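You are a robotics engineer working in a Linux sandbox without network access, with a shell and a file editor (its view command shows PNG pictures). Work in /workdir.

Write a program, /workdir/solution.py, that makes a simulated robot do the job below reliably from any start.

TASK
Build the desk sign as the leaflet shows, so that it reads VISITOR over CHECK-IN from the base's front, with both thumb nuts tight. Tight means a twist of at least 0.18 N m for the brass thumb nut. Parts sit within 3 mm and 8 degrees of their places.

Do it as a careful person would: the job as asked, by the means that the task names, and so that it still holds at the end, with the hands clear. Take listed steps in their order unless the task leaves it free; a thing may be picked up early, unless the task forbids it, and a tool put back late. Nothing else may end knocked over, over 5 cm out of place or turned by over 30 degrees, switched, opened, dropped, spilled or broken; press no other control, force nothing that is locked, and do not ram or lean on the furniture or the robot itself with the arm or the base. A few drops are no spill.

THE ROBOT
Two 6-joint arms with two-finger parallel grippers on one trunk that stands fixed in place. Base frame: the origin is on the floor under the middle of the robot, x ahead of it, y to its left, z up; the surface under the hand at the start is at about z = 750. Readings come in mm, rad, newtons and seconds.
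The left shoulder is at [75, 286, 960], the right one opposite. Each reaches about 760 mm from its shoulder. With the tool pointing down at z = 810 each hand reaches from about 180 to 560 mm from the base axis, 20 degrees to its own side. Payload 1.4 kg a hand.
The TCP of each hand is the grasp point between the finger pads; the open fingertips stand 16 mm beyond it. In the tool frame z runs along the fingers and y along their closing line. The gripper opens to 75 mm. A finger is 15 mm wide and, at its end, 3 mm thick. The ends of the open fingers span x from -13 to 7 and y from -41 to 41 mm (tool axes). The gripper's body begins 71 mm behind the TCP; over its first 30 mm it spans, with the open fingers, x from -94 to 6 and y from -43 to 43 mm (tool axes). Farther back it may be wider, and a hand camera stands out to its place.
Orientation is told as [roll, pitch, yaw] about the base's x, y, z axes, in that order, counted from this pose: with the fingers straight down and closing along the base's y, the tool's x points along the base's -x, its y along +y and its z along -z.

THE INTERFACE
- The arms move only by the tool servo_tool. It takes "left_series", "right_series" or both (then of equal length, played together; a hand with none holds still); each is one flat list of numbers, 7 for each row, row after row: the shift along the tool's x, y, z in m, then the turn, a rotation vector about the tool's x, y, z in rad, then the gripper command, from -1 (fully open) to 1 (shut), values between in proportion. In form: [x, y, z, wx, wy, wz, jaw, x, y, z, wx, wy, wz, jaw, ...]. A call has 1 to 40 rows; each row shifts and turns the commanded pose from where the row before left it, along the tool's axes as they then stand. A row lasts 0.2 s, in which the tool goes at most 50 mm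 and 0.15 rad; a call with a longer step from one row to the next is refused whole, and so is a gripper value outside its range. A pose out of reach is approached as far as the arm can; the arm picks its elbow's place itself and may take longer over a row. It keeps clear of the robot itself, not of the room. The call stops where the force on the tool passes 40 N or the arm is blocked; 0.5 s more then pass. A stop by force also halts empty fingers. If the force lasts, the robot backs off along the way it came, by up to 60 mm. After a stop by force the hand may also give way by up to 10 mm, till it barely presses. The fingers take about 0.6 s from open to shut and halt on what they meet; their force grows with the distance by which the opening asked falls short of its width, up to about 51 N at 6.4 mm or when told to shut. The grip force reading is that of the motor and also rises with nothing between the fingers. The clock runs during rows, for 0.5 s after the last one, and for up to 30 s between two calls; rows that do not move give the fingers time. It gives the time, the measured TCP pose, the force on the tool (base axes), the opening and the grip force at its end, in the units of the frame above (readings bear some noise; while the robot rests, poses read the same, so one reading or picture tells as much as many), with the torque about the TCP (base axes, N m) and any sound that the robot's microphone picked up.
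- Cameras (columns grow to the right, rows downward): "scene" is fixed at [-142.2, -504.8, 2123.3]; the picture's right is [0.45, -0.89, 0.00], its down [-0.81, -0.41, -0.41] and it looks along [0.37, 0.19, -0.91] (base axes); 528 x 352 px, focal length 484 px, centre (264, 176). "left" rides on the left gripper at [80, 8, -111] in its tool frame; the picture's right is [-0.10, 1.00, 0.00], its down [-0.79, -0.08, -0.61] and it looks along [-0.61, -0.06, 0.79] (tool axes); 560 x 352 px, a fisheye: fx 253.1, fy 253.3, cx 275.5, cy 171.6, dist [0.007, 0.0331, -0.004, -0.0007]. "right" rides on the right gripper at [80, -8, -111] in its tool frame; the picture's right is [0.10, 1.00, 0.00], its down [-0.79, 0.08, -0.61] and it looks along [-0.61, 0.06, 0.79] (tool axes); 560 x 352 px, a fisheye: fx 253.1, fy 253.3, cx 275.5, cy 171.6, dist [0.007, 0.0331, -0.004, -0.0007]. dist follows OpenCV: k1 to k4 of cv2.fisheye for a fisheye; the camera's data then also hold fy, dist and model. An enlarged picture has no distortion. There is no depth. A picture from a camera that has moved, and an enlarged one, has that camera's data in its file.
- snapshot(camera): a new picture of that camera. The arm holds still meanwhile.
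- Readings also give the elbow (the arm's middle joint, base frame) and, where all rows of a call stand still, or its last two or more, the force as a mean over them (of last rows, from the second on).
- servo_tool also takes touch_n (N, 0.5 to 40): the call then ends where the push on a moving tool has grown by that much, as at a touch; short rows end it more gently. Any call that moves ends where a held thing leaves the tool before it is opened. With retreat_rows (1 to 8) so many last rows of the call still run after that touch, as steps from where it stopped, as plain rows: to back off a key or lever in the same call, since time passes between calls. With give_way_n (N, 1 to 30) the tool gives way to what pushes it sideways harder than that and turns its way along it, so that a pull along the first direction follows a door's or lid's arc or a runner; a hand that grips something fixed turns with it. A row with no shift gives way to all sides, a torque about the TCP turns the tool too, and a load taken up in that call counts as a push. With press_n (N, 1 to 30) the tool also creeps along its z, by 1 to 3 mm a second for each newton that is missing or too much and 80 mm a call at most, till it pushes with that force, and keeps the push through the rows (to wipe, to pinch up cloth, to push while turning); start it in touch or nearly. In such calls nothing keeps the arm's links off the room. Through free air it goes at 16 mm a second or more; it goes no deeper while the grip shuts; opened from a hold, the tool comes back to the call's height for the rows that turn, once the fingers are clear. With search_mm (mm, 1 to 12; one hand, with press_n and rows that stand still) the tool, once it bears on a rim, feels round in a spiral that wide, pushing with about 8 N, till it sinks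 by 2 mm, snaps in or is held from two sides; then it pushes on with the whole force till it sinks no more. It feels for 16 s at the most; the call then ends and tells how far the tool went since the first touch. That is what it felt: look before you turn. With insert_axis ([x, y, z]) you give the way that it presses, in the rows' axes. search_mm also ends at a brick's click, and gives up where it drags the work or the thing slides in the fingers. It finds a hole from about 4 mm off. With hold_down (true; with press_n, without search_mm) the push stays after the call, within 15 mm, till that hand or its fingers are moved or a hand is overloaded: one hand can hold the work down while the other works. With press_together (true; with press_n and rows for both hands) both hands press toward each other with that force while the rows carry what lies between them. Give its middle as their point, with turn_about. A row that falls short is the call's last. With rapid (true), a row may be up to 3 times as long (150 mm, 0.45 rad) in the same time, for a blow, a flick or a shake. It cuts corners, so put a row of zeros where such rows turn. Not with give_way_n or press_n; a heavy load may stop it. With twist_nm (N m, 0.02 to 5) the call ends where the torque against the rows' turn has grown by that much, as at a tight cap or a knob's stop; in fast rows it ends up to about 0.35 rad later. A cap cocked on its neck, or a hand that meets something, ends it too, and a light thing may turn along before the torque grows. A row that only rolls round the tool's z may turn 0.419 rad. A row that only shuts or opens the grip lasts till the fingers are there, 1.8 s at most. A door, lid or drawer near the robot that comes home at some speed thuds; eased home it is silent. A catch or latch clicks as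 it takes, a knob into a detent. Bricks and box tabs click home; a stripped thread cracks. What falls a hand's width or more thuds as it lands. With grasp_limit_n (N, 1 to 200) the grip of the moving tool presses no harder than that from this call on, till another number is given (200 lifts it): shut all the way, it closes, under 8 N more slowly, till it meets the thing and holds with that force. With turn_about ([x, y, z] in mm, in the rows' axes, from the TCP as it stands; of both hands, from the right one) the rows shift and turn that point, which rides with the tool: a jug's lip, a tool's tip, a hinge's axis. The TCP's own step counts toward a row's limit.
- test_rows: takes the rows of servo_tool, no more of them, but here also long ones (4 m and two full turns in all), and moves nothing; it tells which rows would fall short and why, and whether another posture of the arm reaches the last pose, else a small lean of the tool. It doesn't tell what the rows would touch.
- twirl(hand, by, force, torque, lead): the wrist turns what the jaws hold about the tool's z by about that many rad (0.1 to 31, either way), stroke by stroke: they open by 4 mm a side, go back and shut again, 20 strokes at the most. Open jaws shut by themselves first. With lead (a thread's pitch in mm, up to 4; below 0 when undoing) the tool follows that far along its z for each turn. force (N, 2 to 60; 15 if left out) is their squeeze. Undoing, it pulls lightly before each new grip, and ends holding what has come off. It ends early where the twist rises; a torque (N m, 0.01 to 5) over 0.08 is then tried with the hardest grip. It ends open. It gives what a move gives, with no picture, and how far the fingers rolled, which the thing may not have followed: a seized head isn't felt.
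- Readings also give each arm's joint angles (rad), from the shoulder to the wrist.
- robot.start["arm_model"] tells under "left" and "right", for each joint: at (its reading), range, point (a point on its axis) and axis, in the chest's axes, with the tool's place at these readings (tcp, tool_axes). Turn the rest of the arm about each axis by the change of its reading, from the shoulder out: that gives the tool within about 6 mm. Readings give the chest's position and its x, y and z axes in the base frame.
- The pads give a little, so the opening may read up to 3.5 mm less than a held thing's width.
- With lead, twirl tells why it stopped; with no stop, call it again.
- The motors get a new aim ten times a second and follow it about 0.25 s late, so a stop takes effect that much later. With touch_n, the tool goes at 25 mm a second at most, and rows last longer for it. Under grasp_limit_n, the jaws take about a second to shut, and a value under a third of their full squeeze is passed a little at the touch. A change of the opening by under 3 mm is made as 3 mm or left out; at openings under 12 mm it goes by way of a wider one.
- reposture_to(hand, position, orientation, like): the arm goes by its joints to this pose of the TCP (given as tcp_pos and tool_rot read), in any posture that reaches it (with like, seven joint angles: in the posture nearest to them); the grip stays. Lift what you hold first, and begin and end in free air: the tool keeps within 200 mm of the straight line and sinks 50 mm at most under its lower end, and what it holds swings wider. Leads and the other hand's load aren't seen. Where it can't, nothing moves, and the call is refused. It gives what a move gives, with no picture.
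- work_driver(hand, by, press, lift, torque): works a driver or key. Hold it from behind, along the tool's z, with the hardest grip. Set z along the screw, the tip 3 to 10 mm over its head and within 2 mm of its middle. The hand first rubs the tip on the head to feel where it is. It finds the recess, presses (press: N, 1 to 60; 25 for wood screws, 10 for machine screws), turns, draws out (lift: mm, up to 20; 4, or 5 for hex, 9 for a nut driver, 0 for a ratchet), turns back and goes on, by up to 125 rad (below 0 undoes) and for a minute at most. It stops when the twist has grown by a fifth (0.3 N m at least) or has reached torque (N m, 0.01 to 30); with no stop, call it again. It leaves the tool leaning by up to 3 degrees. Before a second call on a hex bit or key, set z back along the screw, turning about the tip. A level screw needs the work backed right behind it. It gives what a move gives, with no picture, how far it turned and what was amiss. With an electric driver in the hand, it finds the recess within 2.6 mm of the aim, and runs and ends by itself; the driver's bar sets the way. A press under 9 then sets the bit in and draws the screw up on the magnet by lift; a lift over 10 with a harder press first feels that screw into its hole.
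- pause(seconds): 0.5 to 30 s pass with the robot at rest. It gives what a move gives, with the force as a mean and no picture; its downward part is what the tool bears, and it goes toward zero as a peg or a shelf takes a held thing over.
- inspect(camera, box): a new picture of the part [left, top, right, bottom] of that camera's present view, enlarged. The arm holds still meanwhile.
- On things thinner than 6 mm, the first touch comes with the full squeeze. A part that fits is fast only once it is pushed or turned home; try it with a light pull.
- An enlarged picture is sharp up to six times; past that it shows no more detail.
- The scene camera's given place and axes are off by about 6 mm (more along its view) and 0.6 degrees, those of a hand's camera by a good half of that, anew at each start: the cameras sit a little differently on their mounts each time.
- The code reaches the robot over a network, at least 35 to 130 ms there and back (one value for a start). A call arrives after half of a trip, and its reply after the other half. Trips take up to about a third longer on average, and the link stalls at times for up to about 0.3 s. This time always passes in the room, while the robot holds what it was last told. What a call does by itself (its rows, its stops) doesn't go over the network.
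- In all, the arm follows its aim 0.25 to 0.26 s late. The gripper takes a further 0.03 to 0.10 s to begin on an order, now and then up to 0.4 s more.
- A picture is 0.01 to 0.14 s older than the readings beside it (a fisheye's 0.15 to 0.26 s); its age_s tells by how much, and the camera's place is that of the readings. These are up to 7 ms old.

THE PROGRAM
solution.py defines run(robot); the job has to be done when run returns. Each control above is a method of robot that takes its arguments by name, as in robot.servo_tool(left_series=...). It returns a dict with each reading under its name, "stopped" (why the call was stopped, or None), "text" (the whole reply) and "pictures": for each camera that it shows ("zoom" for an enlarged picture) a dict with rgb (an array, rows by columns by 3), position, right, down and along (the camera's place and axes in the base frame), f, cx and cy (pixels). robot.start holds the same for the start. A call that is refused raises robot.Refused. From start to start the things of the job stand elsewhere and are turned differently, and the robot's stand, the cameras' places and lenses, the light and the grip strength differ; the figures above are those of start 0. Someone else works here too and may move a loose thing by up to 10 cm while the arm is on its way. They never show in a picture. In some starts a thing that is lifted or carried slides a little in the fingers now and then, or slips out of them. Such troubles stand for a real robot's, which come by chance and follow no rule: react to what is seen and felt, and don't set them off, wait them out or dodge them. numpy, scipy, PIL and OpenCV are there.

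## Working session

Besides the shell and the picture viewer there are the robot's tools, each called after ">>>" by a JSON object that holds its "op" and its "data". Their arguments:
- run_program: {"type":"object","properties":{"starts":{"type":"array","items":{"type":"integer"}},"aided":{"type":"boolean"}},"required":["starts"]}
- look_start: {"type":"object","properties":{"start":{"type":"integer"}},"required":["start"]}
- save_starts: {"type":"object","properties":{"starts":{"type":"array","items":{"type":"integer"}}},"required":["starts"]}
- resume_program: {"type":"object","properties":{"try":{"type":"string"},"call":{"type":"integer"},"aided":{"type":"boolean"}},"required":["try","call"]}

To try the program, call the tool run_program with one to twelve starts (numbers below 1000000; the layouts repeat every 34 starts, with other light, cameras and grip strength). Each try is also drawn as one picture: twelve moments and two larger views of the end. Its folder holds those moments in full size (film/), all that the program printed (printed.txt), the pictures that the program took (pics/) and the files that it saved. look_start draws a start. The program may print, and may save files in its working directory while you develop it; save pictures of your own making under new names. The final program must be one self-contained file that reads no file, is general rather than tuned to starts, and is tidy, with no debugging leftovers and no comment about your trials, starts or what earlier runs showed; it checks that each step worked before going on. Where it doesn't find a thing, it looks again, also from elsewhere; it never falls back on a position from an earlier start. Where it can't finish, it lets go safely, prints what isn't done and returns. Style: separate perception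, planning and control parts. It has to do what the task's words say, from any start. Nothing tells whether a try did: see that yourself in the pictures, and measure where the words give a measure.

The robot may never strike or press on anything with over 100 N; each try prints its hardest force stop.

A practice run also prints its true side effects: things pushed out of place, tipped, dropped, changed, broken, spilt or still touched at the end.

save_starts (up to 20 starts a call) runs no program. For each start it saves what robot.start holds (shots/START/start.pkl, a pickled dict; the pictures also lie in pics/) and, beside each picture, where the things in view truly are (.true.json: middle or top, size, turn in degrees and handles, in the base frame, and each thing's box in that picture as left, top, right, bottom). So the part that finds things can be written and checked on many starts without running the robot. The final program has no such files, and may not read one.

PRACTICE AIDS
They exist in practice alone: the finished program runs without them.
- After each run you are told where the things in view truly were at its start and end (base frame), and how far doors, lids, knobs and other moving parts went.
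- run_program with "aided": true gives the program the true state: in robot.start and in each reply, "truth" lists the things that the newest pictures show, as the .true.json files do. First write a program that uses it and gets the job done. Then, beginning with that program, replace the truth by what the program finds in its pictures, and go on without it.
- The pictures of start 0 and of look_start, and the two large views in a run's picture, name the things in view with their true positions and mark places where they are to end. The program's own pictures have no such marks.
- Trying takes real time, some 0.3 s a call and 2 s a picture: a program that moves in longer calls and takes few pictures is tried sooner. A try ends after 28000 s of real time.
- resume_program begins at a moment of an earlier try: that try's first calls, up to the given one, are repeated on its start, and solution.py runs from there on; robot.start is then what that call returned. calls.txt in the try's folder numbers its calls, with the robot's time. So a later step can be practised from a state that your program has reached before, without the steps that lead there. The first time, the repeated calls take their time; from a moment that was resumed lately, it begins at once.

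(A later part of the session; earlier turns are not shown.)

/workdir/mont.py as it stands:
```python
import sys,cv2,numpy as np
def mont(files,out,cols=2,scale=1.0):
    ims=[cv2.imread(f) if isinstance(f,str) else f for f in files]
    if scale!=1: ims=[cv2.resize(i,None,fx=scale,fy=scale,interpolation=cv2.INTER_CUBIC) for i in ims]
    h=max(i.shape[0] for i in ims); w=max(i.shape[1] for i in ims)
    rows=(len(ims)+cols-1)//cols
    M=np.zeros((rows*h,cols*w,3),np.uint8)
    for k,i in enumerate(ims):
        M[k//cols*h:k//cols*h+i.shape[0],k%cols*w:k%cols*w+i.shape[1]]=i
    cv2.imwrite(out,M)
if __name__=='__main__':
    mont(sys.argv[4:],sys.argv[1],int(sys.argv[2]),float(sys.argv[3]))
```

```bash
cd /workdir; cat src/90_worker.py src/95_job.py
```

```text
# ======================================================================================
# Control: both hands at the desk
# ======================================================================================

class Worker:
    """Looks around and moves things. One hand works at a time; the other is parked."""

    def __init__(self, robot):
        self.hands = {side: Hand(robot, side) for side in ("right", "left")}
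        self.arms = [hand.arm for hand in self.hands.values()]
        self.active, self.scene, self.lookouts = self.hands["right"], None, {}
        self.doubtful, self.stuck_with, self.surveys = [], None, 0

    def park(self, hand):
        self._go(hand, read_posture(hand.arm, PARKED[hand.side]))

    def _go(self, hand, posture):
        points, route = gripper_points(round(max(hand.gap, (1 - hand.jaw) / 2 * MAX_GAP))), [posture]
        if hand.held is not None:
            points = np.r_[points, load_points(hand.held, hand.grip)]
        if self.scene is not None:
            route = plan_route(hand.arm, hand.joints, posture, points, Obstacles(self.scene.things(hand.held)))
        if route is None:
            raise Trouble(f"the {hand.side} arm finds no way")
        hand.follow(route, 0.6 * FAST if isinstance(hand.held, Rail) else FAST)

    def travel(self, hand, posture):
        if hand is not self.active:
            self.park(self.active)
            self.active = hand
        self._go(hand, posture)

    def reach(self, hand, tool):
        self.travel(hand, hand.posture_for(tool))

    def survey(self):
        """Pictures of the whole desk, by arm."""
        pictures = {hand.arm: [] for hand in self.hands.values()}
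        for hand in (self.hands["left"], self.hands["right"]):
            hand.aim_gap(MAX_GAP)
            for posture in survey_postures(hand.arm, self.surveys):
                self.travel(hand, posture)
                pictures[hand.arm].append(hand.look())
        self.surveys += 1
        return pictures

    def get_bearings(self):
        """Find all things, and with their help the arms' errors."""
        surveys = self.survey()
        for hand in self.hands.values():
            hand.arm.assume(Arm.TYPICAL)
            hand.white = balance_white(surveys[hand.arm])
            for picture in surveys[hand.arm]:
                picture.white = hand.white
                picture.update()
        self.scene = Scene(surveys)
        for hand in self.hands.values():
            hand.lens.update()
            self.lookouts[hand] = Lookouts(hand.arm, hand.lens, self.scene.base)

    def look_at(self, targets):
        """Go where most of the targets can be seen; gives the hand and the targets in view."""
        def choice(hand):
            score, posture, shown = self.lookouts[hand].choose(targets, self.scene, hand.joints)
            return score - 2 * (hand is not self.active), hand, posture, shown

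        if not targets:
            return self.active, []
        _, hand, posture, shown = max(map(choice, self.hands.values()), key=lambda found: found[0])
        if shown:
            hand.aim_gap(MAX_GAP)
            self.travel(hand, posture)
        return hand, shown

    def look_around(self, thing, place, count, size=None):
        """Pictures of a place from several sides; with a size, enlarged ones of that much."""
        pictures = []
        for _ in range(count):
            hand, shown = self.look_at([spot_target(thing, place, 6.0, [p.eye for p in pictures])])
            if shown:
                pictures.append(hand.zoom(place + box_corners([-size] * 3, [size] * 3)) if size else hand.look())
        return pictures

    def search(self, kind, place=None):
        """Look for lacking things of a kind around a place, and then everywhere."""
        if place is not None and kind is not Rail:
            self.scene.update(self.look_around(None, np.r_[place[:2], DESK + 30], 5))
        if self.scene.lacks(kind):
            self.scene.update(sum(self.survey().values(), []))

    def study(self, thing):
        """Find out from close pictures how a tile or nut lies."""
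        pictures = self.look_around(thing, thing.place, 3, thing.radius + 6)
        fit, found = fit_at(type(thing), pictures, thing.place, self.scene.things(thing), wobble=UNSURE)
        if fit < 0.5:
            raise Trouble(f"{thing.name} can't be made out", thing)
        thing.pose = found.pose_like(thing.pose)

    def read_letters(self, tiles):
        """Read the letters of these tiles, as far as their faces can be seen."""
        used = {tile: [] for tile in tiles}
        while True:
            hand, shown = self.look_at([face_target(tile, eyes) for tile, eyes in used.items()
                                        if tile.letter is None and len(eyes) < 4])
            if not shown:
                return
            for tile, *_ in shown:
                picture = hand.zoom(tile.corners)
                used[tile].append(picture.eye)
                letter, upside_down = read_face(tile, picture, self.scene.things(tile))
                if letter == "" or (letter and upside_down):
                    tile.pose = tile.pose @ HALF_TURNS[letter == ""]
                tile.letter = letter or None

    def pick(self, hand, thing, grasp):
        """Take a thing up, after making sure that it is still there."""
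        def hover():
            tool = thing.pose @ grasp.entry
            hand.aim_gap(grasp.gap)
            self.reach(hand, backed(tool, leeway(hand.arm, tool, backed, APPROACHES)))

        hover()
        self.doubtful.append(thing)
        if not self.scene.confirm(thing, [hand.zoom(thing.corners, 90) if isinstance(thing, Nut) else hand.look()]):
            if not self.scene.confirm(thing, self.look_around(thing, thing.place, 2, thing.radius + 6)):
                raise Trouble(f"{thing.name} is not where it was")
            hover()
        tool = thing.pose @ grasp.entry
        hand.line(backed(tool, 30), tool)
        hand.trim(tool, 1.2)
        hand.take(thing, grasp)
        if self.scene.on_posts(thing):
            Mounting(hand, self.scene).lift_off()
        else:
            hand.lift()

    def set_down(self, hand, plan, stage=None):
        """Leave the held thing on the desk."""
        thing = hand.held
        for _ in range(3):
            stage = stage or plan.stage_for(hand.arm, hand.grasp)
            tool = stage.release @ hand.grasp.tool
            self.reach(hand, raised(tool, leeway(hand.arm, tool, raised, LIFTS) or LIFTS[0]))
            hand.measure([self.scene.stand])
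            tool = stage.release @ hand.grasp.tool
            if np.isfinite(grasp_cost(hand.arm, tool, hand.grasp, plan.obstacles, 0.0)):
                break
            stage = None
        else:
            raise Trouble(f"{thing.name} can't be set down")
        hand.line(raised(tool, 4), pace=10)
        hand.trim(raised(tool, 4), 1.5, 1)
        hand.push([(raised(tool, -2), NO_FORCE)], hand.grip[:3, 3], 3)
        thing.pose = stage.rest
        hand.release()
        self.trust(thing)

    def lay_down(self, hand):
        """Leave the held thing on the bare desk, however it then comes to lie."""
        thing, grasp = hand.held, hand.grasp
        points = np.r_[gripper_points(grasp.gap), load_points(thing, hand.grip)]
        obstacles = Obstacles(self.scene.things(thing))
        axes = grasp.tool[:3, :3] if isinstance(thing, Rail) else FINGERS_DOWN
        for (_, spot), yaw in itertools.product(free_spots(self.scene, thing, ()), np.arange(0, 360, 30) * DEG):
            tool = frame(rot_z(yaw) @ axes, spot)
            tool = raised(tool, DESK + 8 - transform(tool, points)[:, 2].min())
            if obstacles.clearance(transform(tool, points)) > 7 and grasp_cost(hand.arm, tool, grasp, obstacles) < np.inf:
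                self.reach(hand, raised(tool, leeway(hand.arm, tool, raised, LIFTS)))
                hand.line(raised(tool, -7), pace=4)
                thing.pose = hand.tool @ hand.grip
                return hand.release()
        raise Trouble(f"there is no place for {thing.name}")

    def trust(self, thing):
        """A thing that was handled is where it is thought to be."""
        self.doubtful = [other for other in self.doubtful if other is not thing]

    def handle(self, thing, goal=None, direct=True, shunned=()):
        """Take a thing up, and leave it at a stage unless the grasp suits the goal. Gives
        whether it could be taken at all."""
        if isinstance(thing, Nut) or (isinstance(thing, Tile) and not settled(thing.pose)[1]):
            self.study(thing)
        plan = Transfer(self.scene, thing, self.arms, goal, shunned)
        found = plan.first_hold(direct)
        if found is None:
            return False
        arm, grasp, alias, stage = found
        hand, thing.pose = self.hands[arm.side], thing.pose @ alias
        self.pick(hand, thing, grasp)
        if stage is not None:
            self.set_down(hand, plan, stage)
        return True

    def advance(self, thing, goal=None, direct=True):
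        """Handle a thing, or else a neighbour that hinders the hand."""
        if not (self.handle(thing, goal, direct)
                or any(self.handle(other, shunned=[thing]) for other in self.scene.neighbours(thing))):
            raise Trouble(f"there is no way to take {thing.name}", thing)

    def fetch(self, thing, goal):
        """Get a thing into a grasp that suits a goal; gives the hand that holds it."""
        for other in self.scene.in_the_way():
            if other is not thing and not self.scene.on_posts(other):
                self.advance(other)
        for _ in range(6):
            self.advance(thing, goal)
            if self.active.held is thing:
                return self.active
        raise Trouble(f"{thing.name} doesn't get into a suitable grasp", thing)

    def free_hand(self):
        """After a trouble: put down what is still held, unless it is on the posts, where it can
        stay, and get the hand clear."""
        hand, thing = self.active, self.active.held
        if thing is not None:
            thing.pose = hand.tool @ hand.grip
        if not hand.holds or self.scene.on_posts(thing):
            hand.release()
            hand.anchor()
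        elif self.stuck_with is thing:
            self.lay_down(hand)
        else:
            self.stuck_with = thing
            hand.relax()
            hand.lift()
            hand.anchor()
            self.set_down(hand, Transfer(self.scene, thing, []))
        self.stuck_with = None

    def recover(self):
        """Get the hand clear and find again what may have moved."""
        self.free_hand()
        while self.doubtful:
            thing = self.doubtful[-1]
            if thing is self.scene.base:
                self.scene.find_sign(sum(self.survey().values(), []))
            else:
                self.scene.forget(thing)
                self.search(type(thing), thing.place)
            self.trust(thing)


# ======================================================================================
# The job
# ======================================================================================

class Job(Worker):
    """The leaflet's steps. Each is checked; it is due until it has passed, and again if the
    part that it built in turns out not to be there."""

    MOST_TROUBLES = 8

    def __init__(self, robot):
        super().__init__(robot)
        self.passed = {}
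        self.steps = [("finding the parts", self.get_bearings),
                      *self.row_steps(LOWER_ROW, "lower"), ("the slotted rail", self.put_rail, True),
                      *self.row_steps(UPPER_ROW, "upper"), ("the top rail", self.put_rail, False)]
        for side, post in zip(("right", "left"), Base.posts):
            self.steps += [(f"starting the {side} nut", self.start_nut, post),
                           (f"tightening the {side} nut", self.tighten_nut, post)]

    def row_steps(self, row, name):
        return [*((f"tile {letter} in slot {index + 1} of the {name} row", self.put_tile, row, index)
                  for index, letter in enumerate(row)), (f"checking the {name} row", self.check_row, row)]

    def steps_due(self):
        return [step for step in self.steps
                if step[0] not in self.passed or self.passed[step[0]] not in [None, *self.scene.built]]

    def host_of(self, row):
        return next(thing for thing in [self.scene.base, *self.scene.built] if getattr(thing, "row", "") == row)

    def tiles_in(self, host):
        seats = np.array([Slot(host, index).seat[:3, 3] for index in range(len(host.row))])
        return [thing for thing in self.scene.built if np.linalg.norm(seats - thing.place, axis=1).min() < 5]

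    def tile_with(self, letter, goal):
        """A loose tile with this letter; tiles that can't be read where they lie are moved."""
        def effort(tile):
            return np.linalg.norm(tile.place - self.scene.base.place)

        for _ in range(8):
            if not any(tile.letter == letter for tile in self.scene.all_loose(Tile)):
                self.read_letters(self.scene.all_loose(Tile))
            found, unread = ([t for t in self.scene.all_loose(Tile) if t.letter == k] for k in (letter, None))
            if found:
                return min(found, key=effort)
            if unread:
                tile = min(unread, key=effort)
                self.study(tile)
                self.read_letters([tile])
                if tile.letter is None:
                    self.advance(tile, goal, direct=False)
            elif self.scene.lacks(Tile):
                self.search(Tile)
            else:
                for tile in self.scene.all_loose(Tile):
                    tile.letter = None
        raise Trouble(f"no tile {letter} is found")

    def put_tile(self, row, index):
        host, hand = self.host_of(row), self.hands["right"]
        slots = [Slot(host, index, side) for side in (-1, 1)]
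        for tile in self.tiles_in(host):
            if (tile.place - slots[0].seat[:3, 3]) @ host.pose[:3, 1] < 0:
                self.scene.loosen(tile)
        obstacles = Obstacles(self.scene.things(*self.scene.all_loose(Tile), *self.scene.in_the_way()))

        @functools.lru_cache(maxsize=None)
        def goal(arm, grasp):
            return min(slot.cost(arm, grasp, obstacles) for slot in slots) if arm is hand.arm else np.inf

        tile = self.tile_with(row[index], goal)
        self.fetch(tile, goal)
        seating = Seating(hand, host, index, self.scene)
        self.reach(hand, seating.tool(Seating.HIGH))
        seating.run()
        self.scene.build_in(tile, Slot(host, index).seat)
        hand.release()
        self.check_tiles([tile], host)
        self.trust(tile)
        return tile

    def check_tiles(self, tiles, host):
        """See from the front that these tiles show their letters and sit in their slots."""
        used, doubts = {tile: [] for tile in tiles}, Counter()
        while used:
            hand, shown = self.look_at([face_target(tile, eyes) for tile, eyes in used.items() if doubts[tile] < 5])
            if not shown:
                tile = next(iter(used))
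                raise Trouble(f"tile {tile.letter} doesn't sit in its slot", tile)
            for tile, *_ in shown:
                picture = hand.zoom(transform(tile.pose, box_corners((-20, -40, -34), (20, 40, 24))))
                used[tile].append(picture.eye)
                sits = self.scene.sits(tile, host, picture)
                doubts[tile] += 1 if sits is None else 2
                if sits:
                    del used[tile]

    def check_row(self, row):
        self.check_tiles(self.tiles_in(self.host_of(row)), self.host_of(row))

    def put_rail(self, slotted):
        hand, base = self.hands["right"], self.scene.base
        if not any(rail.slotted == slotted for rail in self.scene.all_loose(Rail)):
            self.search(Rail)
            raise Trouble("a rail is not found")
        rail = next(rail for rail in self.scene.all_loose(Rail) if rail.slotted == slotted)
        seat = base.pose @ shift(0, 0, rail.seat)
        obstacles = Obstacles(self.scene.things(rail, *self.scene.in_the_way()))

        def goal(arm, grasp):
            return rail_cost(arm, grasp, rail, base, obstacles) if arm is hand.arm else np.inf

        if np.abs(rail.corners - transform(seat, rail.solids[0].corners)).max() > 2.5:
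            self.fetch(rail, goal)
            mounting = Mounting(hand, self.scene)
            self.reach(hand, mounting.beside(15))
            mounting.run()
            hand.release()
        self.scene.build_in(rail, seat)
        if not all(self.is_down(rail, np.array([*post, rail.height]), post) for post in Base.posts):
            raise Trouble("the rail doesn't sit on its seat", rail)
        self.trust(rail)
        return rail

    def is_down(self, thing, point, post):
        """Whether a point of a part on a post is seen at its place, in one of a few views."""
        base, eyes = self.scene.base, []
        points = transform(base.pose, box_corners((-20, -20, 10), (20, 20, 150)) + (*post, 0))
        ahead = transform(thing.pose, point) - 22 * base.pose[:3, 0]
        for _ in range(3):
            hand, _ = self.look_at([Target(thing, ahead[None], -base.pose[:3, 0], (0.35, 1.0), eyes, 12 * DEG)])
            picture = hand.zoom(points)
            eyes.append(picture.eye)
            if abs(self.scene.rise(thing, point, base, picture)) < 2.5:
                return True
        return False

    def start_nut(self, post):
        tip = transform(self.scene.base.pose, (*post, POST_TIP))
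        if not self.scene.all_loose(Nut):
            self.search(Nut)
            raise Trouble("a thumb nut is not found")
        nut = min(self.scene.all_loose(Nut), key=lambda nut: np.linalg.norm(nut.place - tip))
        if not self.scene.on_posts(nut):
            hand = self.fetch(nut, functools.lru_cache(maxsize=None)(functools.partial(nut_cost, tip=tip)))
            threading = Threading(hand, post, self.scene)
            self.reach(hand, threading.tool(NUT_HOVER, threading.yaws[0]))
            threading.run()
            hand.release()
        self.scene.build_in(nut, self.scene.base.pose @ shift(*post, POST_TIP))
        self.trust(nut)
        return nut

    def tighten_nut(self, post):
        seat = self.scene.base.pose @ shift(*post, NUT_SEAT)
        nut = min(self.scene.built, key=lambda thing: np.linalg.norm(thing.place - seat[:3, 3]))
        screwing = max((Screwing(hand, post, self.scene, nut) for hand in self.hands.values()),
                       key=lambda screwing: len(screwing.yaws) + 3 * (screwing.hand is self.active))
        screwing.hand.aim_gap(screwing.OPEN)
        self.reach(screwing.hand, screwing.above())
        screwing.run()
        screwing.hand.release()
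        nut.pose = seat
        if not self.is_down(nut, np.zeros(3), post):
            raise Trouble("the nut doesn't sit on the rail")

    def work(self):
        """Do the steps that are due; gives the trouble at which it gives up, if any."""
        troubles, shaken = Counter(), False
        while self.steps_due():
            name, action, *arguments = self.steps_due()[0]
            try:
                if shaken and self.scene is not None:
                    self.recover()
                else:
                    self.passed[name] = action(*arguments)
                shaken = False
            except Exception as trouble:
                troubles[name] += 1
                if troubles[name] >= self.MOST_TROUBLES:
                    return trouble
                self.doubtful += filter(None, [getattr(trouble, "thing", None)])
                shaken = True
        return None

    def leave(self):
        """Let go of what is held and take both hands out of the way."""
        for hand in (self.active, *self.hands.values()):
            try:
                if hand.held is not None:
                    self.free_hand()
                self.park(hand)
            except Exception as trouble:
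                print(f"The {hand.side} hand stays where it is: {trouble}.")


def run(robot):
    job = Job(robot)
    trouble = job.work()
    job.leave()
    if trouble is None:
        print("The sign reads VISITOR over CHECK-IN, and both thumb nuts are tight.")
    else:
        print(f"Not done ({trouble}):", "; ".join(step[0] for step in job.steps_due()))
```

```bash
cd /workdir; cat devx.py devlog.py e8.py mk.sh build.py ed.py lg.sh w.sh; cat e9.py; ls runs | tail -30
```

```text
# ---- dev helpers (appended to the sources for experiments)
import pickle, sys, os, re, time
np.set_printoptions(precision=2, suppress=True, linewidth=200, legacy="1.25")
class _U(pickle.Unpickler):
    def find_class(self, m, n):
        return globals()[n] if m in ('sol', 'solution', '__main__', __name__) and n in globals() else super().find_class(m, n)
def start_number():
    return int(re.search(r'start(\d+)', os.getcwd()).group(1))
def load_cal(hands):
    C = _U(open(f'/workdir/cal/cal{start_number()}.pkl', 'rb')).load()
    for k, h in hands.items():
        h.arm.errors = C['arms'][k].errors; h.white = C['pics'][k][0].white
    return C
def deg6(t): return np.r_[t[:3] / DEG, t[3:]]
def rel(a, b):
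    m = inverse(a) @ b; return deg6(np.r_[rotation_vector(m), m[:3, 3]])
_n = [0]
def show(p, things, tag='', reach=1.5, others=()):
    k = 2 if p.distortion is not None else 1
    im = cv2.resize((255 * (p.rgb[..., ::-1] / 255.)**.75).astype('u1'), None, fx=k, fy=k, interpolation=cv2.INTER_CUBIC)
    for t in things:
        e = t.outline(transform(inverse(t.pose), p.eye))
        for uv in p.project(transform(t.pose, e.points)):
            if np.abs(uv).max() < 2000: cv2.circle(im, tuple(int(round(v * 16)) for v in (uv + .5) * k - .5), 12, (0, 255, 0), -1, cv2.LINE_AA, 4)
    cv2.putText(im, tag, (5, 15), 0, .5, (0, 255, 255)); _n[0] += 1
    cv2.imwrite(f'dbg_{_n[0]:03d}.png', im)
def brief(h):
    r = h.reading; s = h.side
    return f"t={r['t']:.1f} stop={r['stopped']} F={np.array(r[s+'_wrist_force'])} M={np.array(r[s+'_moment'])} gap={r[s+'_finger_gap']} gf={r[s+'_grasp_force']} lag={(h.command-h.joints)*1000}"
class _P(pickle.Pickler):
    def persistent_id(self, o):
        return o.__name__ if isinstance(o, type) and globals().get(o.__name__) is o and o.__module__ == __name__ else None
_U.persistent_load = lambda self, n: globals()[n]
def dump(o, path):
    with open(path, 'wb') as f: _P(f).dump(o)
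def load(path): return _U(open(path, 'rb')).load()
def _arm_state(self, d):
    self.__dict__.update(d)
    if 'footing' not in d and len(self.errors) == 35:
        e = self.errors.copy(); old = shift(*self.foot) @ twist_frame(e[6:12]) @ shift(*-self.foot)
        self.assume(e); self.footing = old; self.zeroing = np.zeros(3); self.carry(np.eye(4))
Arm.__setstate__ = _arm_state
# ---- dev logging (appended after devx)
import traceback, json, zlib
LOG = []
class Proxy:
    def __init__(s, robot, calls=0):
        s._r, s.calls, s.t, s.start, s.Refused = robot, calls, robot.start['t'], robot.start, robot.Refused
    def __getattr__(s, n):
        f = getattr(s._r, n)
        def g(**k):
            s.calls += 1
            r = f(**k); s.t = r.get('t', s.t) or s.t
            if r.get('stopped') or re.search('thud|click|crack|sound|hear', r['text']): log('  REPLY', r['text'][:300].replace('\n', ' | '))
            return r
        return g
PX = [None]
_lf = [None]
def log(*a):
    if _lf[0] is None: _lf[0] = open('log.txt', 'w', buffering=1)
    print(f'{PX[0].t:7.1f} #{PX[0].calls}', *a, file=_lf[0])
def nm(t): return f"{type(t).__name__}{getattr(t,'letter','') or ''}@{t.place.round().astype(int)}"
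def pz(p): return f"{p[:3,3].round(1)} z{p[2,:3].round(2)} yaw{heading(p[:3,0] if abs(p[2,0])<.8 else p[:3,2])/DEG:.0f}"
def gs(g): return f"w{g.width:.0f} z{np.round(g.tool[:3,2],2)} tip{transform(g.tool,(0,0,16)).round()} c{g.cost:.1f}" + (' SKEW' if g.entry is not g.tool else '')
def wrap(owner, name, before=None, after=None):
    f = owner[name] if isinstance(owner, dict) else getattr(owner, name)
    def g(*a, **k):
        c = before(*a, **k) if before else None
        r = f(*a, **k)
        if after: after(r, c, *a, **k)
        return r
    g.__name__ = name
    owner.__setitem__(name, g) if isinstance(owner, dict) else setattr(owner, name, g)
def dbg(p, things, tag):
    k = 2 if p.distortion is not None else 1
    im = cv2.resize((255 * (p.rgb[..., ::-1] / 255.)**.75).astype('u1'), None, fx=k, fy=k, interpolation=cv2.INTER_CUBIC)
    for t in things:
        e = t.outline(transform(inverse(t.pose), p.eye))
        for uv in p.project(transform(t.pose, e.points)):
            if np.abs(uv).max() < 2000: cv2.circle(im, tuple(int(round(v * 16)) for v in (uv + .5) * k - .5), 12, (0, 255, 0), -1, cv2.LINE_AA, 4)
    cv2.putText(im, f'#{PX[0].calls} {tag}', (5, 15), 0, .5, (0, 255, 255))
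    cv2.imwrite(f'd{PX[0].calls:04d}_{tag.split()[0]}.jpg', im)
_ti = Trouble.__init__
def _tinit(s, m, thing=None):
    _ti(s, m, thing); log('TROUBLE', m, thing and nm(thing), '<', ' '.join(f.name for f in traceback.extract_stack()[-9:-1][::-1] if f.name != 'g'))
Trouble.__init__ = _tinit
FIT = [0]
wrap(globals(), 'refine', None, lambda r, c, *a, **k: FIT.__setitem__(0, r))
def _conf(self, thing, pictures):
    before = thing.pose; keep('confirm', self, thing, *pictures)
    r = _conf0(self, thing, pictures)
    d = deg6(difference(before, thing.pose)); log(f'  confirm {nm(thing)} fit {FIT[0]:.2f}', d.round(1), 'OK' if r else 'NOT THERE', len(pictures))
    if pictures and (FIT[0] < .7 or np.abs(d).max() > 3 or not r): dbg(pictures[0], [thing], 'confirm')
    return r
_conf0 = Scene.confirm; Scene.confirm = _conf
def keep(tag, *things):
    for p in things:
        if isinstance(p, Picture): p.masks = {}
    import io; b = io.BytesIO(); _P(b).dump(things); open(f'k{PX[0].calls:04d}_{tag}.pkl', 'wb').write(b.getvalue())
def _fih(thing, grip, picture, others):
    keep('hand', thing, grip, picture, others)
    try:
        r = _fih0(thing, grip, picture, others); fit = agreement([picture.sight(thing, 1, others)]); d = deg6(difference(grip, r))
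        log(f'  in hand fit {fit:.2f} (tool axes)', d.round(1))
        if fit < .7 or np.abs(d).max() > 3: dbg(picture, [thing], 'hand')
        return r
    except Trouble:
        dbg(picture, [thing], 'hand'); raise
_fih0 = find_in_hand; find_in_hand = _fih
def _seen(r, c, self, thing, picture, *w): log(f'  as_seen fit {FIT[0]:.2f}', deg6(difference(thing.pose, r.pose)).round(1)[2:])
wrap(Scene, 'as_seen', None, _seen)
def _rise(r, c, self, thing, point, host, picture):
    keep('rise', self, thing, point, host, picture)
    log(f'  rise {nm(thing)} {r:.1f} fit {FIT[0]:.2f}')
    if abs(r) > 1.5 or FIT[0] < .6 or not isinstance(thing, Tile): dbg(picture, [thing, host], 'rise')
wrap(Scene, 'rise', None, _rise)
def _sits(r, c, self, thing, host, picture):
    log(f'  sits {nm(thing)} {r} {OFF[0]}')
    if not r: keep('sits', self, thing, host, picture); dbg(picture, [thing, host], 'sits')
OFF = [0]
wrap(globals(), 'letter_offset', None, lambda r, *a: OFF.__setitem__(0, r))
wrap(Scene, 'sits', None, _sits)
wrap(Scene, 'find_sign', lambda s, p: (keep('sign', s, *p), s.base.pose)[1], lambda r, c, s, p: log(' SIGN', deg6(difference(c, s.base.pose)).round(1)))
wrap(Worker, 'lay_down', lambda s, h: log(' LAY DOWN'))
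wrap(globals(), 'read_face', None, lambda r, c, tile, picture, others: log('  read', nm(tile), r))
wrap(Worker, 'study', lambda s, t: t.pose, lambda r, c, s, t: log('  study', nm(t), pz(c), '->', pz(t.pose), f'fit {FIT[0]:.2f}'))
wrap(Worker, 'pick', lambda s, h, t, g: log(' pick', h.side, nm(t), pz(t.pose), gs(g)), lambda r, c, s, h, t, g: log(f'  held gap {h.gap}'))
wrap(Worker, 'set_down', None, lambda r, c, s, h, p, st=None: log(' set down', nm(p.thing), pz(p.thing.pose)))
wrap(Worker, 'search', lambda s, k, p=None: log(' search', k.__name__, p), lambda r, c, s, *a: log(' now', [nm(t) for t in s.scene.loose]))
wrap(Scene, 'update', lambda s, p: keep('update', s, *p))
wrap(globals(), 'fit_at', lambda k, p, s, o, plain=False, wobble=None: keep('study', k, s, o, *p) if len(p) < 4 and p and p[0].distortion is None else None, lambda r, *a, **k: FIT.__setitem__(0, r[0]))
wrap(Hand, 'trim', None, lambda r, c, h, g, *a: log(f'   trim {r:.1f}') if r > 1.5 else None)
wrap(Worker, 'survey', lambda s: log(' survey'))
wrap(Worker, 'get_bearings', None, lambda r, c, s: log('scene', '\n   '.join(f'{type(t).__name__} {pz(t.pose)}' for t in s.scene.things())))
wrap(Seating, 'push', None, lambda r, c, s, *a, **k: log('  seat', a[-1][2], 'W' * (len(a[-1]) > 3), s.felt().round(1)))
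wrap(Seating, 'touch_down', None, lambda r, c, s: log('  touched', s.felt().round(1), 'side', s.slot.side))
wrap(Mounting, 'push', None, lambda r, c, s, *a, **k: log('  mount', s.felt().round(1), 'gap', s.hand.gap))
wrap(Threading, 'push', None, lambda r, c, s, *a: log('  thread', s.felt().round(1), 'gap', s.hand.gap, 'M', s.hand.twist, len(a[1])))
wrap(Screwing, 'turn', None, lambda r, c, s, y: log(f'  turn {s.yaw/DEG:.1f} (aim {y[-1]/DEG:.1f}) M {s.hand.twist} gap {s.hand.gap} at', (s.hand.tool[:3, 3] - s.tip).round(1)))
wrap(Screwing, 'tighten', lambda s: log(' tighten', np.round(s.friction, 2)), lambda r, c, s: log(' tight', r))
def save(job, path):
    robots = [h.__dict__.pop('robot') for h in job.hands.values()]
    readings = [h.reading for h in job.hands.values()]
    for h in job.hands.values(): h.reading = {k: v for k, v in h.reading.items() if k != 'pictures'}; h.lens.masks = {}
    steps = job.__dict__.pop('steps')
    rgbs = [h.lens.rgb for h in job.hands.values()]
    for h in job.hands.values(): h.lens.rgb = np.zeros_like(h.lens.rgb)
    import io; b = io.BytesIO(); _P(b).dump(job); open(path, 'wb').write(zlib.compress(b.getvalue(), 1))
    job.steps = steps
    for h, r, d, rgb in zip(job.hands.values(), robots, readings, rgbs): h.robot, h.reading, h.lens.rgb = r, d, rgb
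def restore(path, robot):
    import io; job = _U(io.BytesIO(zlib.decompress(open(path, 'rb').read()))).load()
    for h in job.hands.values(): h.robot = robot
    keep = dict(job.__dict__); wi = Worker.__init__; Worker.__init__ = lambda s, r: None
    Job.__init__(job, robot); Worker.__init__ = wi; job.__dict__.update(keep); job.__dict__.setdefault('stuck_with', None)
    return job
def _step(name):
    def before(s, *a):
        log('STEP', name, *a); save(s, f'job{PX[0].calls:04d}.pkl')
    wrap(Job, name, before)
    f = getattr(Job, name)
    def g(*a):
        try: return f(*a)
        except Trouble: raise
        except Exception: log('ERROR', traceback.format_exc()); print(traceback.format_exc()[-400:]); raise
    setattr(Job, name, g)
for _name in ('put_tile', 'check_row', 'put_rail', 'start_nut', 'tighten_nut', 'recover'): _step(_name)
def begin(robot, resume=None):
    PX[0] = Proxy(robot, int(re.search(r'job(\d+)', resume).group(1)) if resume else 0)
    return restore(resume, PX[0]) if resume else Job(PX[0])
LIMIT, RESUME, MAXTR = 4500, None, 8
class Enough(BaseException): pass
def run(robot):
    res = RESUME.get(start_number()) if RESUME else None
    job = begin(robot, res); t0 = PX[0].t; n = [0]
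    if not res:
        shots = []; wrap(Hand, 'look', None, lambda r, c, h: shots.append(r) if job.scene is None else None)
        def keep0(r, c, s):
            for p in shots: p.masks = {}
            dump(dict(scene=job.scene, arms={k: h.arm for k, h in job.hands.items()}, survey=shots), 'survey0.pkl')
        wrap(Worker, 'read_letters', lambda s, t: (keep0(0, 0, s), shots.clear()) if shots else None)
    def check(s, *a):
        if PX[0].t - t0 > LIMIT: raise Enough()
    for name in ('put_tile', 'put_rail', 'start_nut', 'tighten_nut'): wrap(Job, name, check)
    def count(s):
        n[0] += 1
        if n[0] > MAXTR: raise Enough()
    wrap(Job, 'recover', count)
    try:
        trouble = job.work(); job.leave()
        print('trouble:', trouble)
    except Enough:
        pass
    except Exception:
        log(traceback.format_exc()); print(traceback.format_exc()[-500:])
    due = job.steps_due()
    print(f't {PX[0].t:.0f} recoveries {n[0]} due {len(due)}', due[0][0] if due else '')
#!/bin/bash
cd /workdir; cat devx.py devlog.py $1 > v/_extra.py; python build.py v/_extra.py; python -c "import ast;ast.parse(open('solution.py').read())"
import glob,sys
def source(dev=False):
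    fs=sorted(glob.glob('/workdir/src/*.py'))
    return ''.join(open(f).read() for f in fs).rstrip()+'\n'
if __name__=='__main__':
    open('/workdir/sol.py','w').write(source())
    if len(sys.argv)>1:
        extra=open(sys.argv[1]).read() if sys.argv[1]!='final' else ''
        open('/workdir/solution.py','w').write(source()+('\n\n'+extra if extra else ''))
def sub(f,a,b):
    import glob
    f=glob.glob('/workdir/src/'+f+'*')[0]
    s=open(f).read(); assert s.count(a)==1,(f,a,s.count(a)); open(f,'w').write(s.replace(a,b))
#!/bin/bash
# lg.sh RUN START [pattern]
f=$(ls -d /workdir/runs/$1_start$2)/log.txt
grep -E "${3:-TROUBLE|STEP|REPLY|search|study|Error|survey}" $f | cut -c1-${4:-170}
#!/bin/bash
# w.sh RUN START from to [width]
awk -v a=$3 -v b=$4 '{n=substr($2,2)+0} $2~/^#/ && n>=a && n<=b' /workdir/runs/$1_start$2/log.txt | cut -c1-${5:-200} | grep -vE "  seat|as_seen|  sits|touched"
RESUME = {43: '/workdir/runs/034_start43/job0122.pkl', 38: '/workdir/runs/034_start38/job0143.pkl'}
class Enough(BaseException): pass
def run(robot):
    job = begin(robot, RESUME[start_number()]); T = [None]
    wrap(Scene, 'confirm', None, lambda r, c, s, t, p: T.__setitem__(0, t))
    def before(h, postures, *a, **k): return h.joints, h.command - h.joints, h.band.copy()
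    def after(r, c, h, postures, *a, **k):
        m = lambda v: (np.array(v) * 1000).round(1)
        log(h.side, 'from', c[0].round(3), 'lead', m(c[1]), 'band', m(c[2]))
        for p in postures: log('     way', m(p - c[0]))
        log('   miss', m(h.joints - postures[-1]), 'lead', m(h.command - h.joints), h.reading[h.side + '_joint angles'], h.tool[:3, 3].round(1), h.arm.true_tool(postures[-1])[:3, 3].round(1))
    wrap(Hand, 'follow', before, after)
    def stop(*a): raise Enough()
    wrap(Job, 'recover', stop); wrap(Hand, 'lift', stop)
    try: job.work()
    except Enough: pass
025_start3
025_start31
025_start32
026_start32
027_start32
028_start29
029_start32
030_start32
031_start0
032_start29
032_start3
032_start31
032_start32
032_start34
032_start39
033_start39
034_start35
034_start37
034_start38
034_start43
034_start44
034_start46
034_start49
034_start50
034_start51
034_start53
034_start54
034_start55
035_start43
036_start43
```

```bash
cd /workdir; cat pc.py kc.py jb.py rd.py q18.py dm.py; ./w.sh 034 51 700 900 | head -70
```

```text
# pc.py RUN_startS cols call...  : the program's own pictures by call number
import sys,glob,re,cv2,numpy as np
from mont import mont
def picfile(d,call):
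    calls=[l.split() for l in open(f'runs/{d}/calls.txt') if l[0].isdigit()]
    shots=[int(c[0]) for c in calls if c[3] in('inspect','snapshot')]
    fs=sorted((int(re.search(r'pics/(\d+)_',f).group(1)),f) for f in glob.glob(f'runs/{d}/pics/*.png'))
    fs=[f for n,f in fs if n>0]
    k=min(range(len(shots)),key=lambda i:abs(shots[i]-call))
    return fs[k] if len(fs)==len(shots) else (len(fs),len(shots))
if __name__=='__main__':
    cols=int(sys.argv[1]); ims=[]
    for a in sys.argv[2:]:
        d,cs=a.split(':')
        for c in cs.split(','):
            f=picfile(d,int(c)); print(a,c,f); im=cv2.imread(f); w=1400//cols
            im=cv2.resize((255*(im/255.)**.8).astype('u1'),(w,int(w*im.shape[0]/im.shape[1]))); cv2.putText(im,f'{d} {c}',(3,12),0,.45,(0,255,255)); ims.append(im)
    mont(ims,'v/a.png',cols)
# kc.py k*_confirm.pkl ... : zoomed crops around the thing with its outline
from rd import *
ims=[]
for f in sys.argv[1:]:
    sc,thing,*P=U(open(f,'rb')).load()
    for p in P:
        c=p.project(thing.place); k=6 if p.distortion is not None else 1; h=70 if k>1 else 300
        M=np.array([[k,0,210-k*c[0]],[0,k,210-k*c[1]]],float) if k>1 else np.array([[420/p.rgb.shape[1],0,0],[0,420/p.rgb.shape[1],0]])
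        if k>1: k=3; M=np.array([[k,0,210-k*c[0]],[0,k,210-k*c[1]]],float)
        im=cv2.warpAffine((255*(p.rgb[...,::-1]/255.)**.75).astype('u1'),M,(420,420),flags=cv2.INTER_CUBIC)
        e=thing.outline(transform(inverse(thing.pose),p.eye))
        for uv in p.project(transform(thing.pose,e.points)): cv2.circle(im,tuple((M@np.r_[uv,1]).round().astype(int).tolist()),1,(0,255,0),-1)
        cv2.putText(im,f[5:],(3,12),0,.4,(0,255,255)); ims.append(im)
mont(ims,'v/a.png',3)
from rd import *
import zlib, io
def jload(path):
    job=U(io.BytesIO(zlib.decompress(open(path,'rb').read()))).load(); return job
from off import *
import glob
import sol as S
exec(open("/workdir/compat.py").read())
class U(pickle.Unpickler):
    def find_class(s,m,n): return getattr(sol,n) if hasattr(sol,n) and m in('sol','__main__','solution') else super().find_class(m,n)
    def persistent_load(s,n): return getattr(sol,n)
def sload(s):
    return U(open(sorted(glob.glob(f'runs/*_start{s}/survey*.pkl'))[-1],'rb')).load()
def tletter(s,place):
    T=[t for t in truth(s%34) if 'tile' in t['name']]; t=min(T,key=lambda t:np.linalg.norm(place-t['centre']))
    if np.linalg.norm(place-t['centre'])>18: return None,None
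    return ('-' if 'dash' in t['name'] else t['name'].split()[1].upper()),t
if __name__=='__main__':
    ims=[]
    for s in map(int,sys.argv[1:]):
        D=sload(s); sc=D['scene']
        for t,pose,p in D['reads']:
            seen=Tile(pose); f=refine(seen,[p],sc.things(t),(4,2),np.r_[[1*DEG]*3,2.,2.,1.]); v,d=face_view(p,seen.pose,sc.things(t))
            im=np.zeros((200,130,3),'u1')
            if v is not None:
                sco=sorted((cv2.matchTemplate(np.rot90(v,2*tu).copy(),glyph(l),cv2.TM_CCOEFF_NORMED).max(),l,tu) for l in STROKES for tu in range(1+(l not in SAME_UPSIDE_DOWN)))
                w=cv2.resize(np.clip(v*220/np.percentile(v,99),0,255).astype('u1'),None,fx=2,fy=2); im[:w.shape[0],:w.shape[1]]=w[...,None]
                cv2.putText(im,f'{sco[-1][1]}{sco[-1][0]:.2f} {sco[-2][1]}{sco[-2][0]:.2f}',(0,170),0,.45,(0,255,255)); cv2.putText(im,f'{tletter(s,t.place)[0]} d{d:.1f} m{marking(v):.2f}',(0,190),0,.45,(0,255,255))
            else: cv2.putText(im,f'{tletter(s,t.place)[0]} none',(0,190),0,.45,(0,255,255))
            ims.append(im)
    mont(ims,'v/a.png',11)
from rd import *
def view(f,g=None,size=(240,400)):
    th,grip,p,others=U(open(f,'rb')).load()
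    if g is None:
        try: g=find_in_hand(th,grip,p,others)
        except Trouble: g=grip
    th.pose=p.tool@grip; uv=p.project(th.corners); c=(uv.min(0)+uv.max(0))/2; k=size[1]/(np.ptp(uv,axis=0)[1]*1.5+20); k=min(k,size[0]/(np.ptp(uv,axis=0)[0]*1.2))
    M=np.array([[k,0,size[0]/2-k*c[0]],[0,k,size[1]/2-k*c[1]]])
    im=cv2.warpAffine((255*(p.rgb[...,::-1]/255.)**.6).astype('u1'),M,size,flags=cv2.INTER_CUBIC)
    for gg,col in ((grip,(0,0,255)),(g,(0,255,0))):
        th.pose=p.tool@gg; e=th.outline(transform(inverse(th.pose),p.eye))
        pts=p.project(transform(th.pose,e.points))[::2]
        for q in pts@M[:,:2].T+M[:,2]:
            if np.abs(q).max()<2000: cv2.circle(im,tuple(int(round(v*16)) for v in q),12,col,-1,cv2.LINE_AA,4)
    d=difference(grip,g)
    cv2.putText(im,f[5:].replace('_start','/').replace('_hand.pkl',''),(2,12),0,.42,(0,255,255)); cv2.putText(im,f'{d[1]/DEG:.1f} {d[3]:.1f} {d[5]:.1f}',(2,26),0,.42,(0,255,255))
    return im
if __name__=='__main__':
    fs=sys.argv[1:]
    if not fs:
        rows=pickle.load(open('v/ih.pkl','rb')); fs=[r[0] for r in rows if (max(map(abs,r[5:]))>4 or r[4]<.6) and r[4]>0]
    mont([view(f) for f in fs],'v/b.png',8)
import sys,glob,cv2,numpy as np
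from mont import mont
d=sys.argv[1]; ims=[]
for pat in sys.argv[3:]:
    for f in sorted(glob.glob(f'runs/{d}/d{pat}*.jpg')):
        im=cv2.imread(f); w=1400//int(sys.argv[2]); ims.append(cv2.resize(im,(w,int(w*im.shape[0]/im.shape[1])),interpolation=cv2.INTER_AREA))
h=max(i.shape[0] for i in ims); ims=[np.pad(i,((0,h-i.shape[0]),(0,0),(0,0))) for i in ims]
mont(ims,'v/a.png',int(sys.argv[2]))
 1472.8 #700   held gap 24.6
 1479.5 #703   in hand fit 0.65 (tool axes) [-0.1 -0.6 -0.  -1.   0.3 -1.8]
 1487.7 #707   thread [ 0.9 -1.9 -6.3] gap 24.6 M -0.05 1
 1489.3 #708   thread [ 0.5 -0.2 -6.6] gap 24.6 M 0.03 1
 1498.7 #710   thread [ 1.2 -0.1 -7.1] gap 24.6 M 0.1 29
 1503.4 #713 STEP tighten_nut (0.0, -152.0)
 1524.8 #721   turn 32.1 (aim 31.4) M 0.08 gap 24.8 at [ 1.  -0.8  9.7]
 1529.0 #722   turn -39.8 (aim -40.6) M 0.1 gap 24.8 at [ 1.5 -1.7  9.6]
 1532.9 #723   turn -111.7 (aim -112.6) M 0.08 gap 24.8 at [ 0.5 -1.2  9.3]
 1550.2 #728   turn 31.8 (aim 31.4) M 0.11 gap 25.4 at [ 0.9 -1.3  8.4]
 1554.2 #729   turn -39.8 (aim -40.6) M 0.09 gap 25.2 at [ 1.2 -1.6  8.5]
 1558.3 #730   turn -112.6 (aim -112.6) M 0.08 gap 25.2 at [ 0.3 -1.3  8.4]
 1576.7 #736   turn 31.8 (aim 31.4) M 0.07 gap 24.6 at [ 0.9 -1.1  9.5]
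 1580.7 #737   turn -40.3 (aim -40.6) M 0.09 gap 24.6 at [ 1.2 -1.5  9.4]
 1584.9 #738   turn -112.3 (aim -112.6) M 0.08 gap 24.6 at [ 0.2 -1.4  9.2]
 1602.9 #744   turn 32.2 (aim 31.4) M 0.06 gap 25.2 at [ 1.  -0.5  8.6]
 1606.9 #745   turn -39.7 (aim -40.6) M 0.1 gap 25.2 at [ 1.7 -1.3  8.4]
 1611.1 #746   turn -112.2 (aim -112.6) M 0.11 gap 25.2 at [-0.  -1.3  8. ]
 1628.7 #751   turn 32.3 (aim 31.4) M 0.08 gap 25.2 at [ 0.9 -0.   7.2]
 1632.9 #752   turn -40.0 (aim -40.6) M 0.1 gap 25.2 at [ 1.9 -2.   7.2]
 1637.1 #753   turn -112.0 (aim -112.6) M 0.08 gap 25.0 at [ 0.  -1.8  7. ]
 1655.7 #759   turn 32.2 (aim 31.4) M 0.08 gap 25.2 at [2.  0.3 9.9]
 1659.9 #760   turn -40.0 (aim -40.6) M 0.07 gap 25.2 at [ 2.5 -2.4  9.7]
 1664.1 #761   turn -112.0 (aim -112.6) M 0.07 gap 25.2 at [-0.4 -2.4  9.3]
 1681.9 #767   turn 32.0 (aim 31.4) M 0.1 gap 25.2 at [2. 0. 9.]
 1685.8 #768   turn -39.9 (aim -40.6) M 0.1 gap 25.2 at [ 2.4 -3.1  8.9]
 1690.0 #769   turn -112.1 (aim -112.6) M 0.07 gap 25.2 at [-0.1 -2.6  8.6]
 1708.3 #775   turn 32.1 (aim 31.4) M 0.08 gap 24.6 at [ 0.9 -0.3  8.3]
 1712.3 #776   turn -39.7 (aim -40.6) M 0.07 gap 24.6 at [ 1.5 -1.9  8.1]
 1716.5 #777   turn -111.8 (aim -112.6) M 0.08 gap 24.6 at [-0.  -1.6  7.6]
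 1734.8 #783   turn 31.8 (aim 31.4) M 0.11 gap 25.2 at [ 1.3 -0.5  9.2]
 1738.8 #784   turn -39.9 (aim -40.6) M 0.15 gap 25.2 at [ 1.8 -2.1  9. ]
 1743.0 #785   turn -111.4 (aim -112.6) M 0.18 gap 25.2 at [1.8 1.3 9.1]
 1743.0 #785  tighten [0.08 0.1  0.08 0.11 0.09 0.08 0.07 0.09 0.08 0.06 0.1  0.11 0.08 0.1  0.08 0.08 0.07 0.07 0.1  0.1  0.07 0.08 0.07 0.08 0.11 0.15]
 1755.0 #790   turn 53.5 (aim 52.4) M 0.24 gap 24.4 at [-0.9 -2.   9. ]
 1756.8 #791   turn 51.7 (aim 50.1) M 0.27 gap 24.4 at [-0.8 -2.3  9.1]
 1758.5 #792   turn 49.6 (aim 48.3) M 0.29 gap 24.4 at [-0.9 -2.4  9. ]
 1760.3 #793   turn 47.5 (aim 46.2) M 0.32 gap 24.4 at [-0.8 -2.   9. ]
 1762.1 #794   turn 45.8 (aim 44.1) M 0.33 gap 24.4 at [-0.8 -1.9  8.9]
 1763.8 #795   turn 44.0 (aim 42.4) M 0.37 gap 24.4 at [-0.6 -2.   8.9]
 1765.7 #796   turn 42.5 (aim 40.6) M 0.39 gap 24.4 at [-0.7 -1.9  8.9]
 1767.5 #797   turn 41.6 (aim 39.1) M 0.42 gap 24.4 at [-0.7 -2.   9. ]
 1769.2 #798   turn 40.8 (aim 38.2) M 0.43 gap 24.4 at [-0.8 -2.   8.9]
 1769.2 #798  tight True
 1777.8 #803   rise Nut@[ 359 -303  888] 0.1 fit 0.85
 1777.8 #803 STEP start_nut (0.0, 152.0)
 1792.5 #809   study Nut@[405  50 754] [403.6  50.7 757.9] z[0. 0. 1.] yaw15 -> [405.4  50.2 753.8] z[0. 0. 1.] yaw15 fit 0.81
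 1792.5 #809  pick right Nut@[405  50 754] [405.4  50.2 753.8] z[ 0. -0.  1.] yaw90 w25 z[ 0.17  0.   -0.98] tip[0. 0. 2.] c2.5
 1799.9 #811   confirm Nut@[405  50 754] fit 0.79 [ 0. -0.  0.  0.  0.  0.] NOT THERE 1
 1808.1 #815   confirm Nut@[403  51 754] fit 0.52 [ 0.  -0.  -7.5 -2.8  0.6  0.2] OK 2
 1823.2 #822   held gap 24.6
 1830.7 #825   in hand fit 0.79 (tool axes) [ 0.   0.1 -0.  -3.2  0.2 -2.6]
 1841.3 #830    trim 5.0
 1843.3 #831   thread [ 0.5  0.5 -2.1] gap 24.6 M -0.05 1
 1845.3 #832   thread [-0.8  1.1 -9.1] gap 24.6 M -0.01 1
 1856.3 #834   thread [ 1.1 -0.3 -9.9] gap 24.6 M 0.08 28
 1859.9 #837 STEP tighten_nut (0.0, 152.0)
 1867.4 #839 STEP recover
 1871.8 #842  survey
 1947.6 #888  SIGN [ 0.  -0.  -0.  -0.1  0.4  0. ]
 1947.6 #888 STEP tighten_nut (0.0, 152.0)
 1956.7 #890 STEP recover
 1961.1 #893  survey
```

```bash
cd /workdir; python pc.py 3 034_start51:715,824,839 034_start43:$(grep -B3 "not seen where" runs/034_start43/log.txt | grep TROUBLE | head -1 | sed 's/.*#\([0-9]*\).*/\1/'); grep -h "not seen where" runs/034_*/log.txt | cut -c1-140 | awk '{print $2,$12,$13,$14,$15,$16,$17,$18}' | head -50; grep -h as_seen runs/034_*/log.txt | awk '{print $5}' | sort -n | awk '{a[NR]=$1} END{for(i=1;i<=20;i++) printf "%s ", a[int(i*NR/20)]; print NR}'
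```

```text
034_start51:715,824,839 715 runs/034_start51/pics/774_zoom.png
034_start51:715,824,839 824 runs/034_start51/pics/887_zoom.png
034_start51:715,824,839 839 runs/034_start51/pics/902_zoom.png
034_start43:1140 1140 runs/034_start43/pics/1208_zoom.png
#1051 be Base@[ 409 -200 750] < as_seen
#1102 be Base@[ 409 -199 750] < as_seen
#1153 be Base@[ 409 -199 750] < as_seen
#1204 be Base@[ 409 -199 750] < as_seen
#1140 be Base@[ 309 -199 750] < as_seen
#1190 be Base@[ 309 -199 750] < as_seen
#1241 be Base@[ 309 -199 750] < as_seen
#1292 be Base@[ 309 -199 750] < as_seen
#661 be Base@[ 310 -201 750] < as_seen
#1014 be Base@[ 310 -201 750] < as_seen
#960 be Base@[ 309 -151 750] < as_seen
#1011 be Base@[ 309 -150 750] < as_seen
#1062 be Base@[ 309 -150 750] < as_seen
#1113 be Base@[ 309 -150 750] < as_seen
#1164 be Base@[ 309 -150 750] < as_seen
#1215 be Base@[ 309 -150 750] < as_seen
#1266 be Base@[ 309 -150 750] < as_seen
#839 be Base@[ 359 -151 750] < as_seen
#890 be Base@[ 359 -150 750] < as_seen
#941 be Base@[ 359 -150 750] < as_seen
#992 be Base@[ 359 -150 750] < as_seen
#1043 be Base@[ 359 -150 750] < as_seen
#1094 be Base@[ 359 -150 750] < as_seen
#1145 be Base@[ 359 -151 750] < as_seen
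#1196 be Base@[ 359 -150 750] < as_seen
#828 be Base@[ 310 -150 750] < as_seen
#879 be Base@[ 310 -149 750] < as_seen
#930 be Base@[ 310 -149 750] < as_seen
#981 be Base@[ 309 -149 750] < as_seen
#1032 be Base@[ 309 -150 750] < as_seen
#1083 be Base@[ 309 -149 750] < as_seen
#1134 be Base@[ 310 -149 750] < as_seen
#1185 be Base@[ 310 -149 750] < as_seen
#886 be Base@[ 359 -151 750] < as_seen
#971 be Base@[ 359 -150 750] < as_seen
#1022 be Base@[ 359 -151 750] < as_seen
#1073 be Base@[ 359 -150 750] < as_seen
#1124 be Base@[ 359 -150 750] < as_seen
#1175 be Base@[ 359 -150 750] < as_seen
#1226 be Base@[ 359 -151 750] < as_seen
#1277 be Base@[ 359 -150 750] < as_seen
#1328 be Base@[ 359 -151 750] < as_seen
0.31 0.62 0.68 0.72 0.74 0.76 0.78 0.80 0.81 0.83 0.84 0.85 0.87 0.88 0.90 0.91 0.93 0.94 0.96 0.99 861
```

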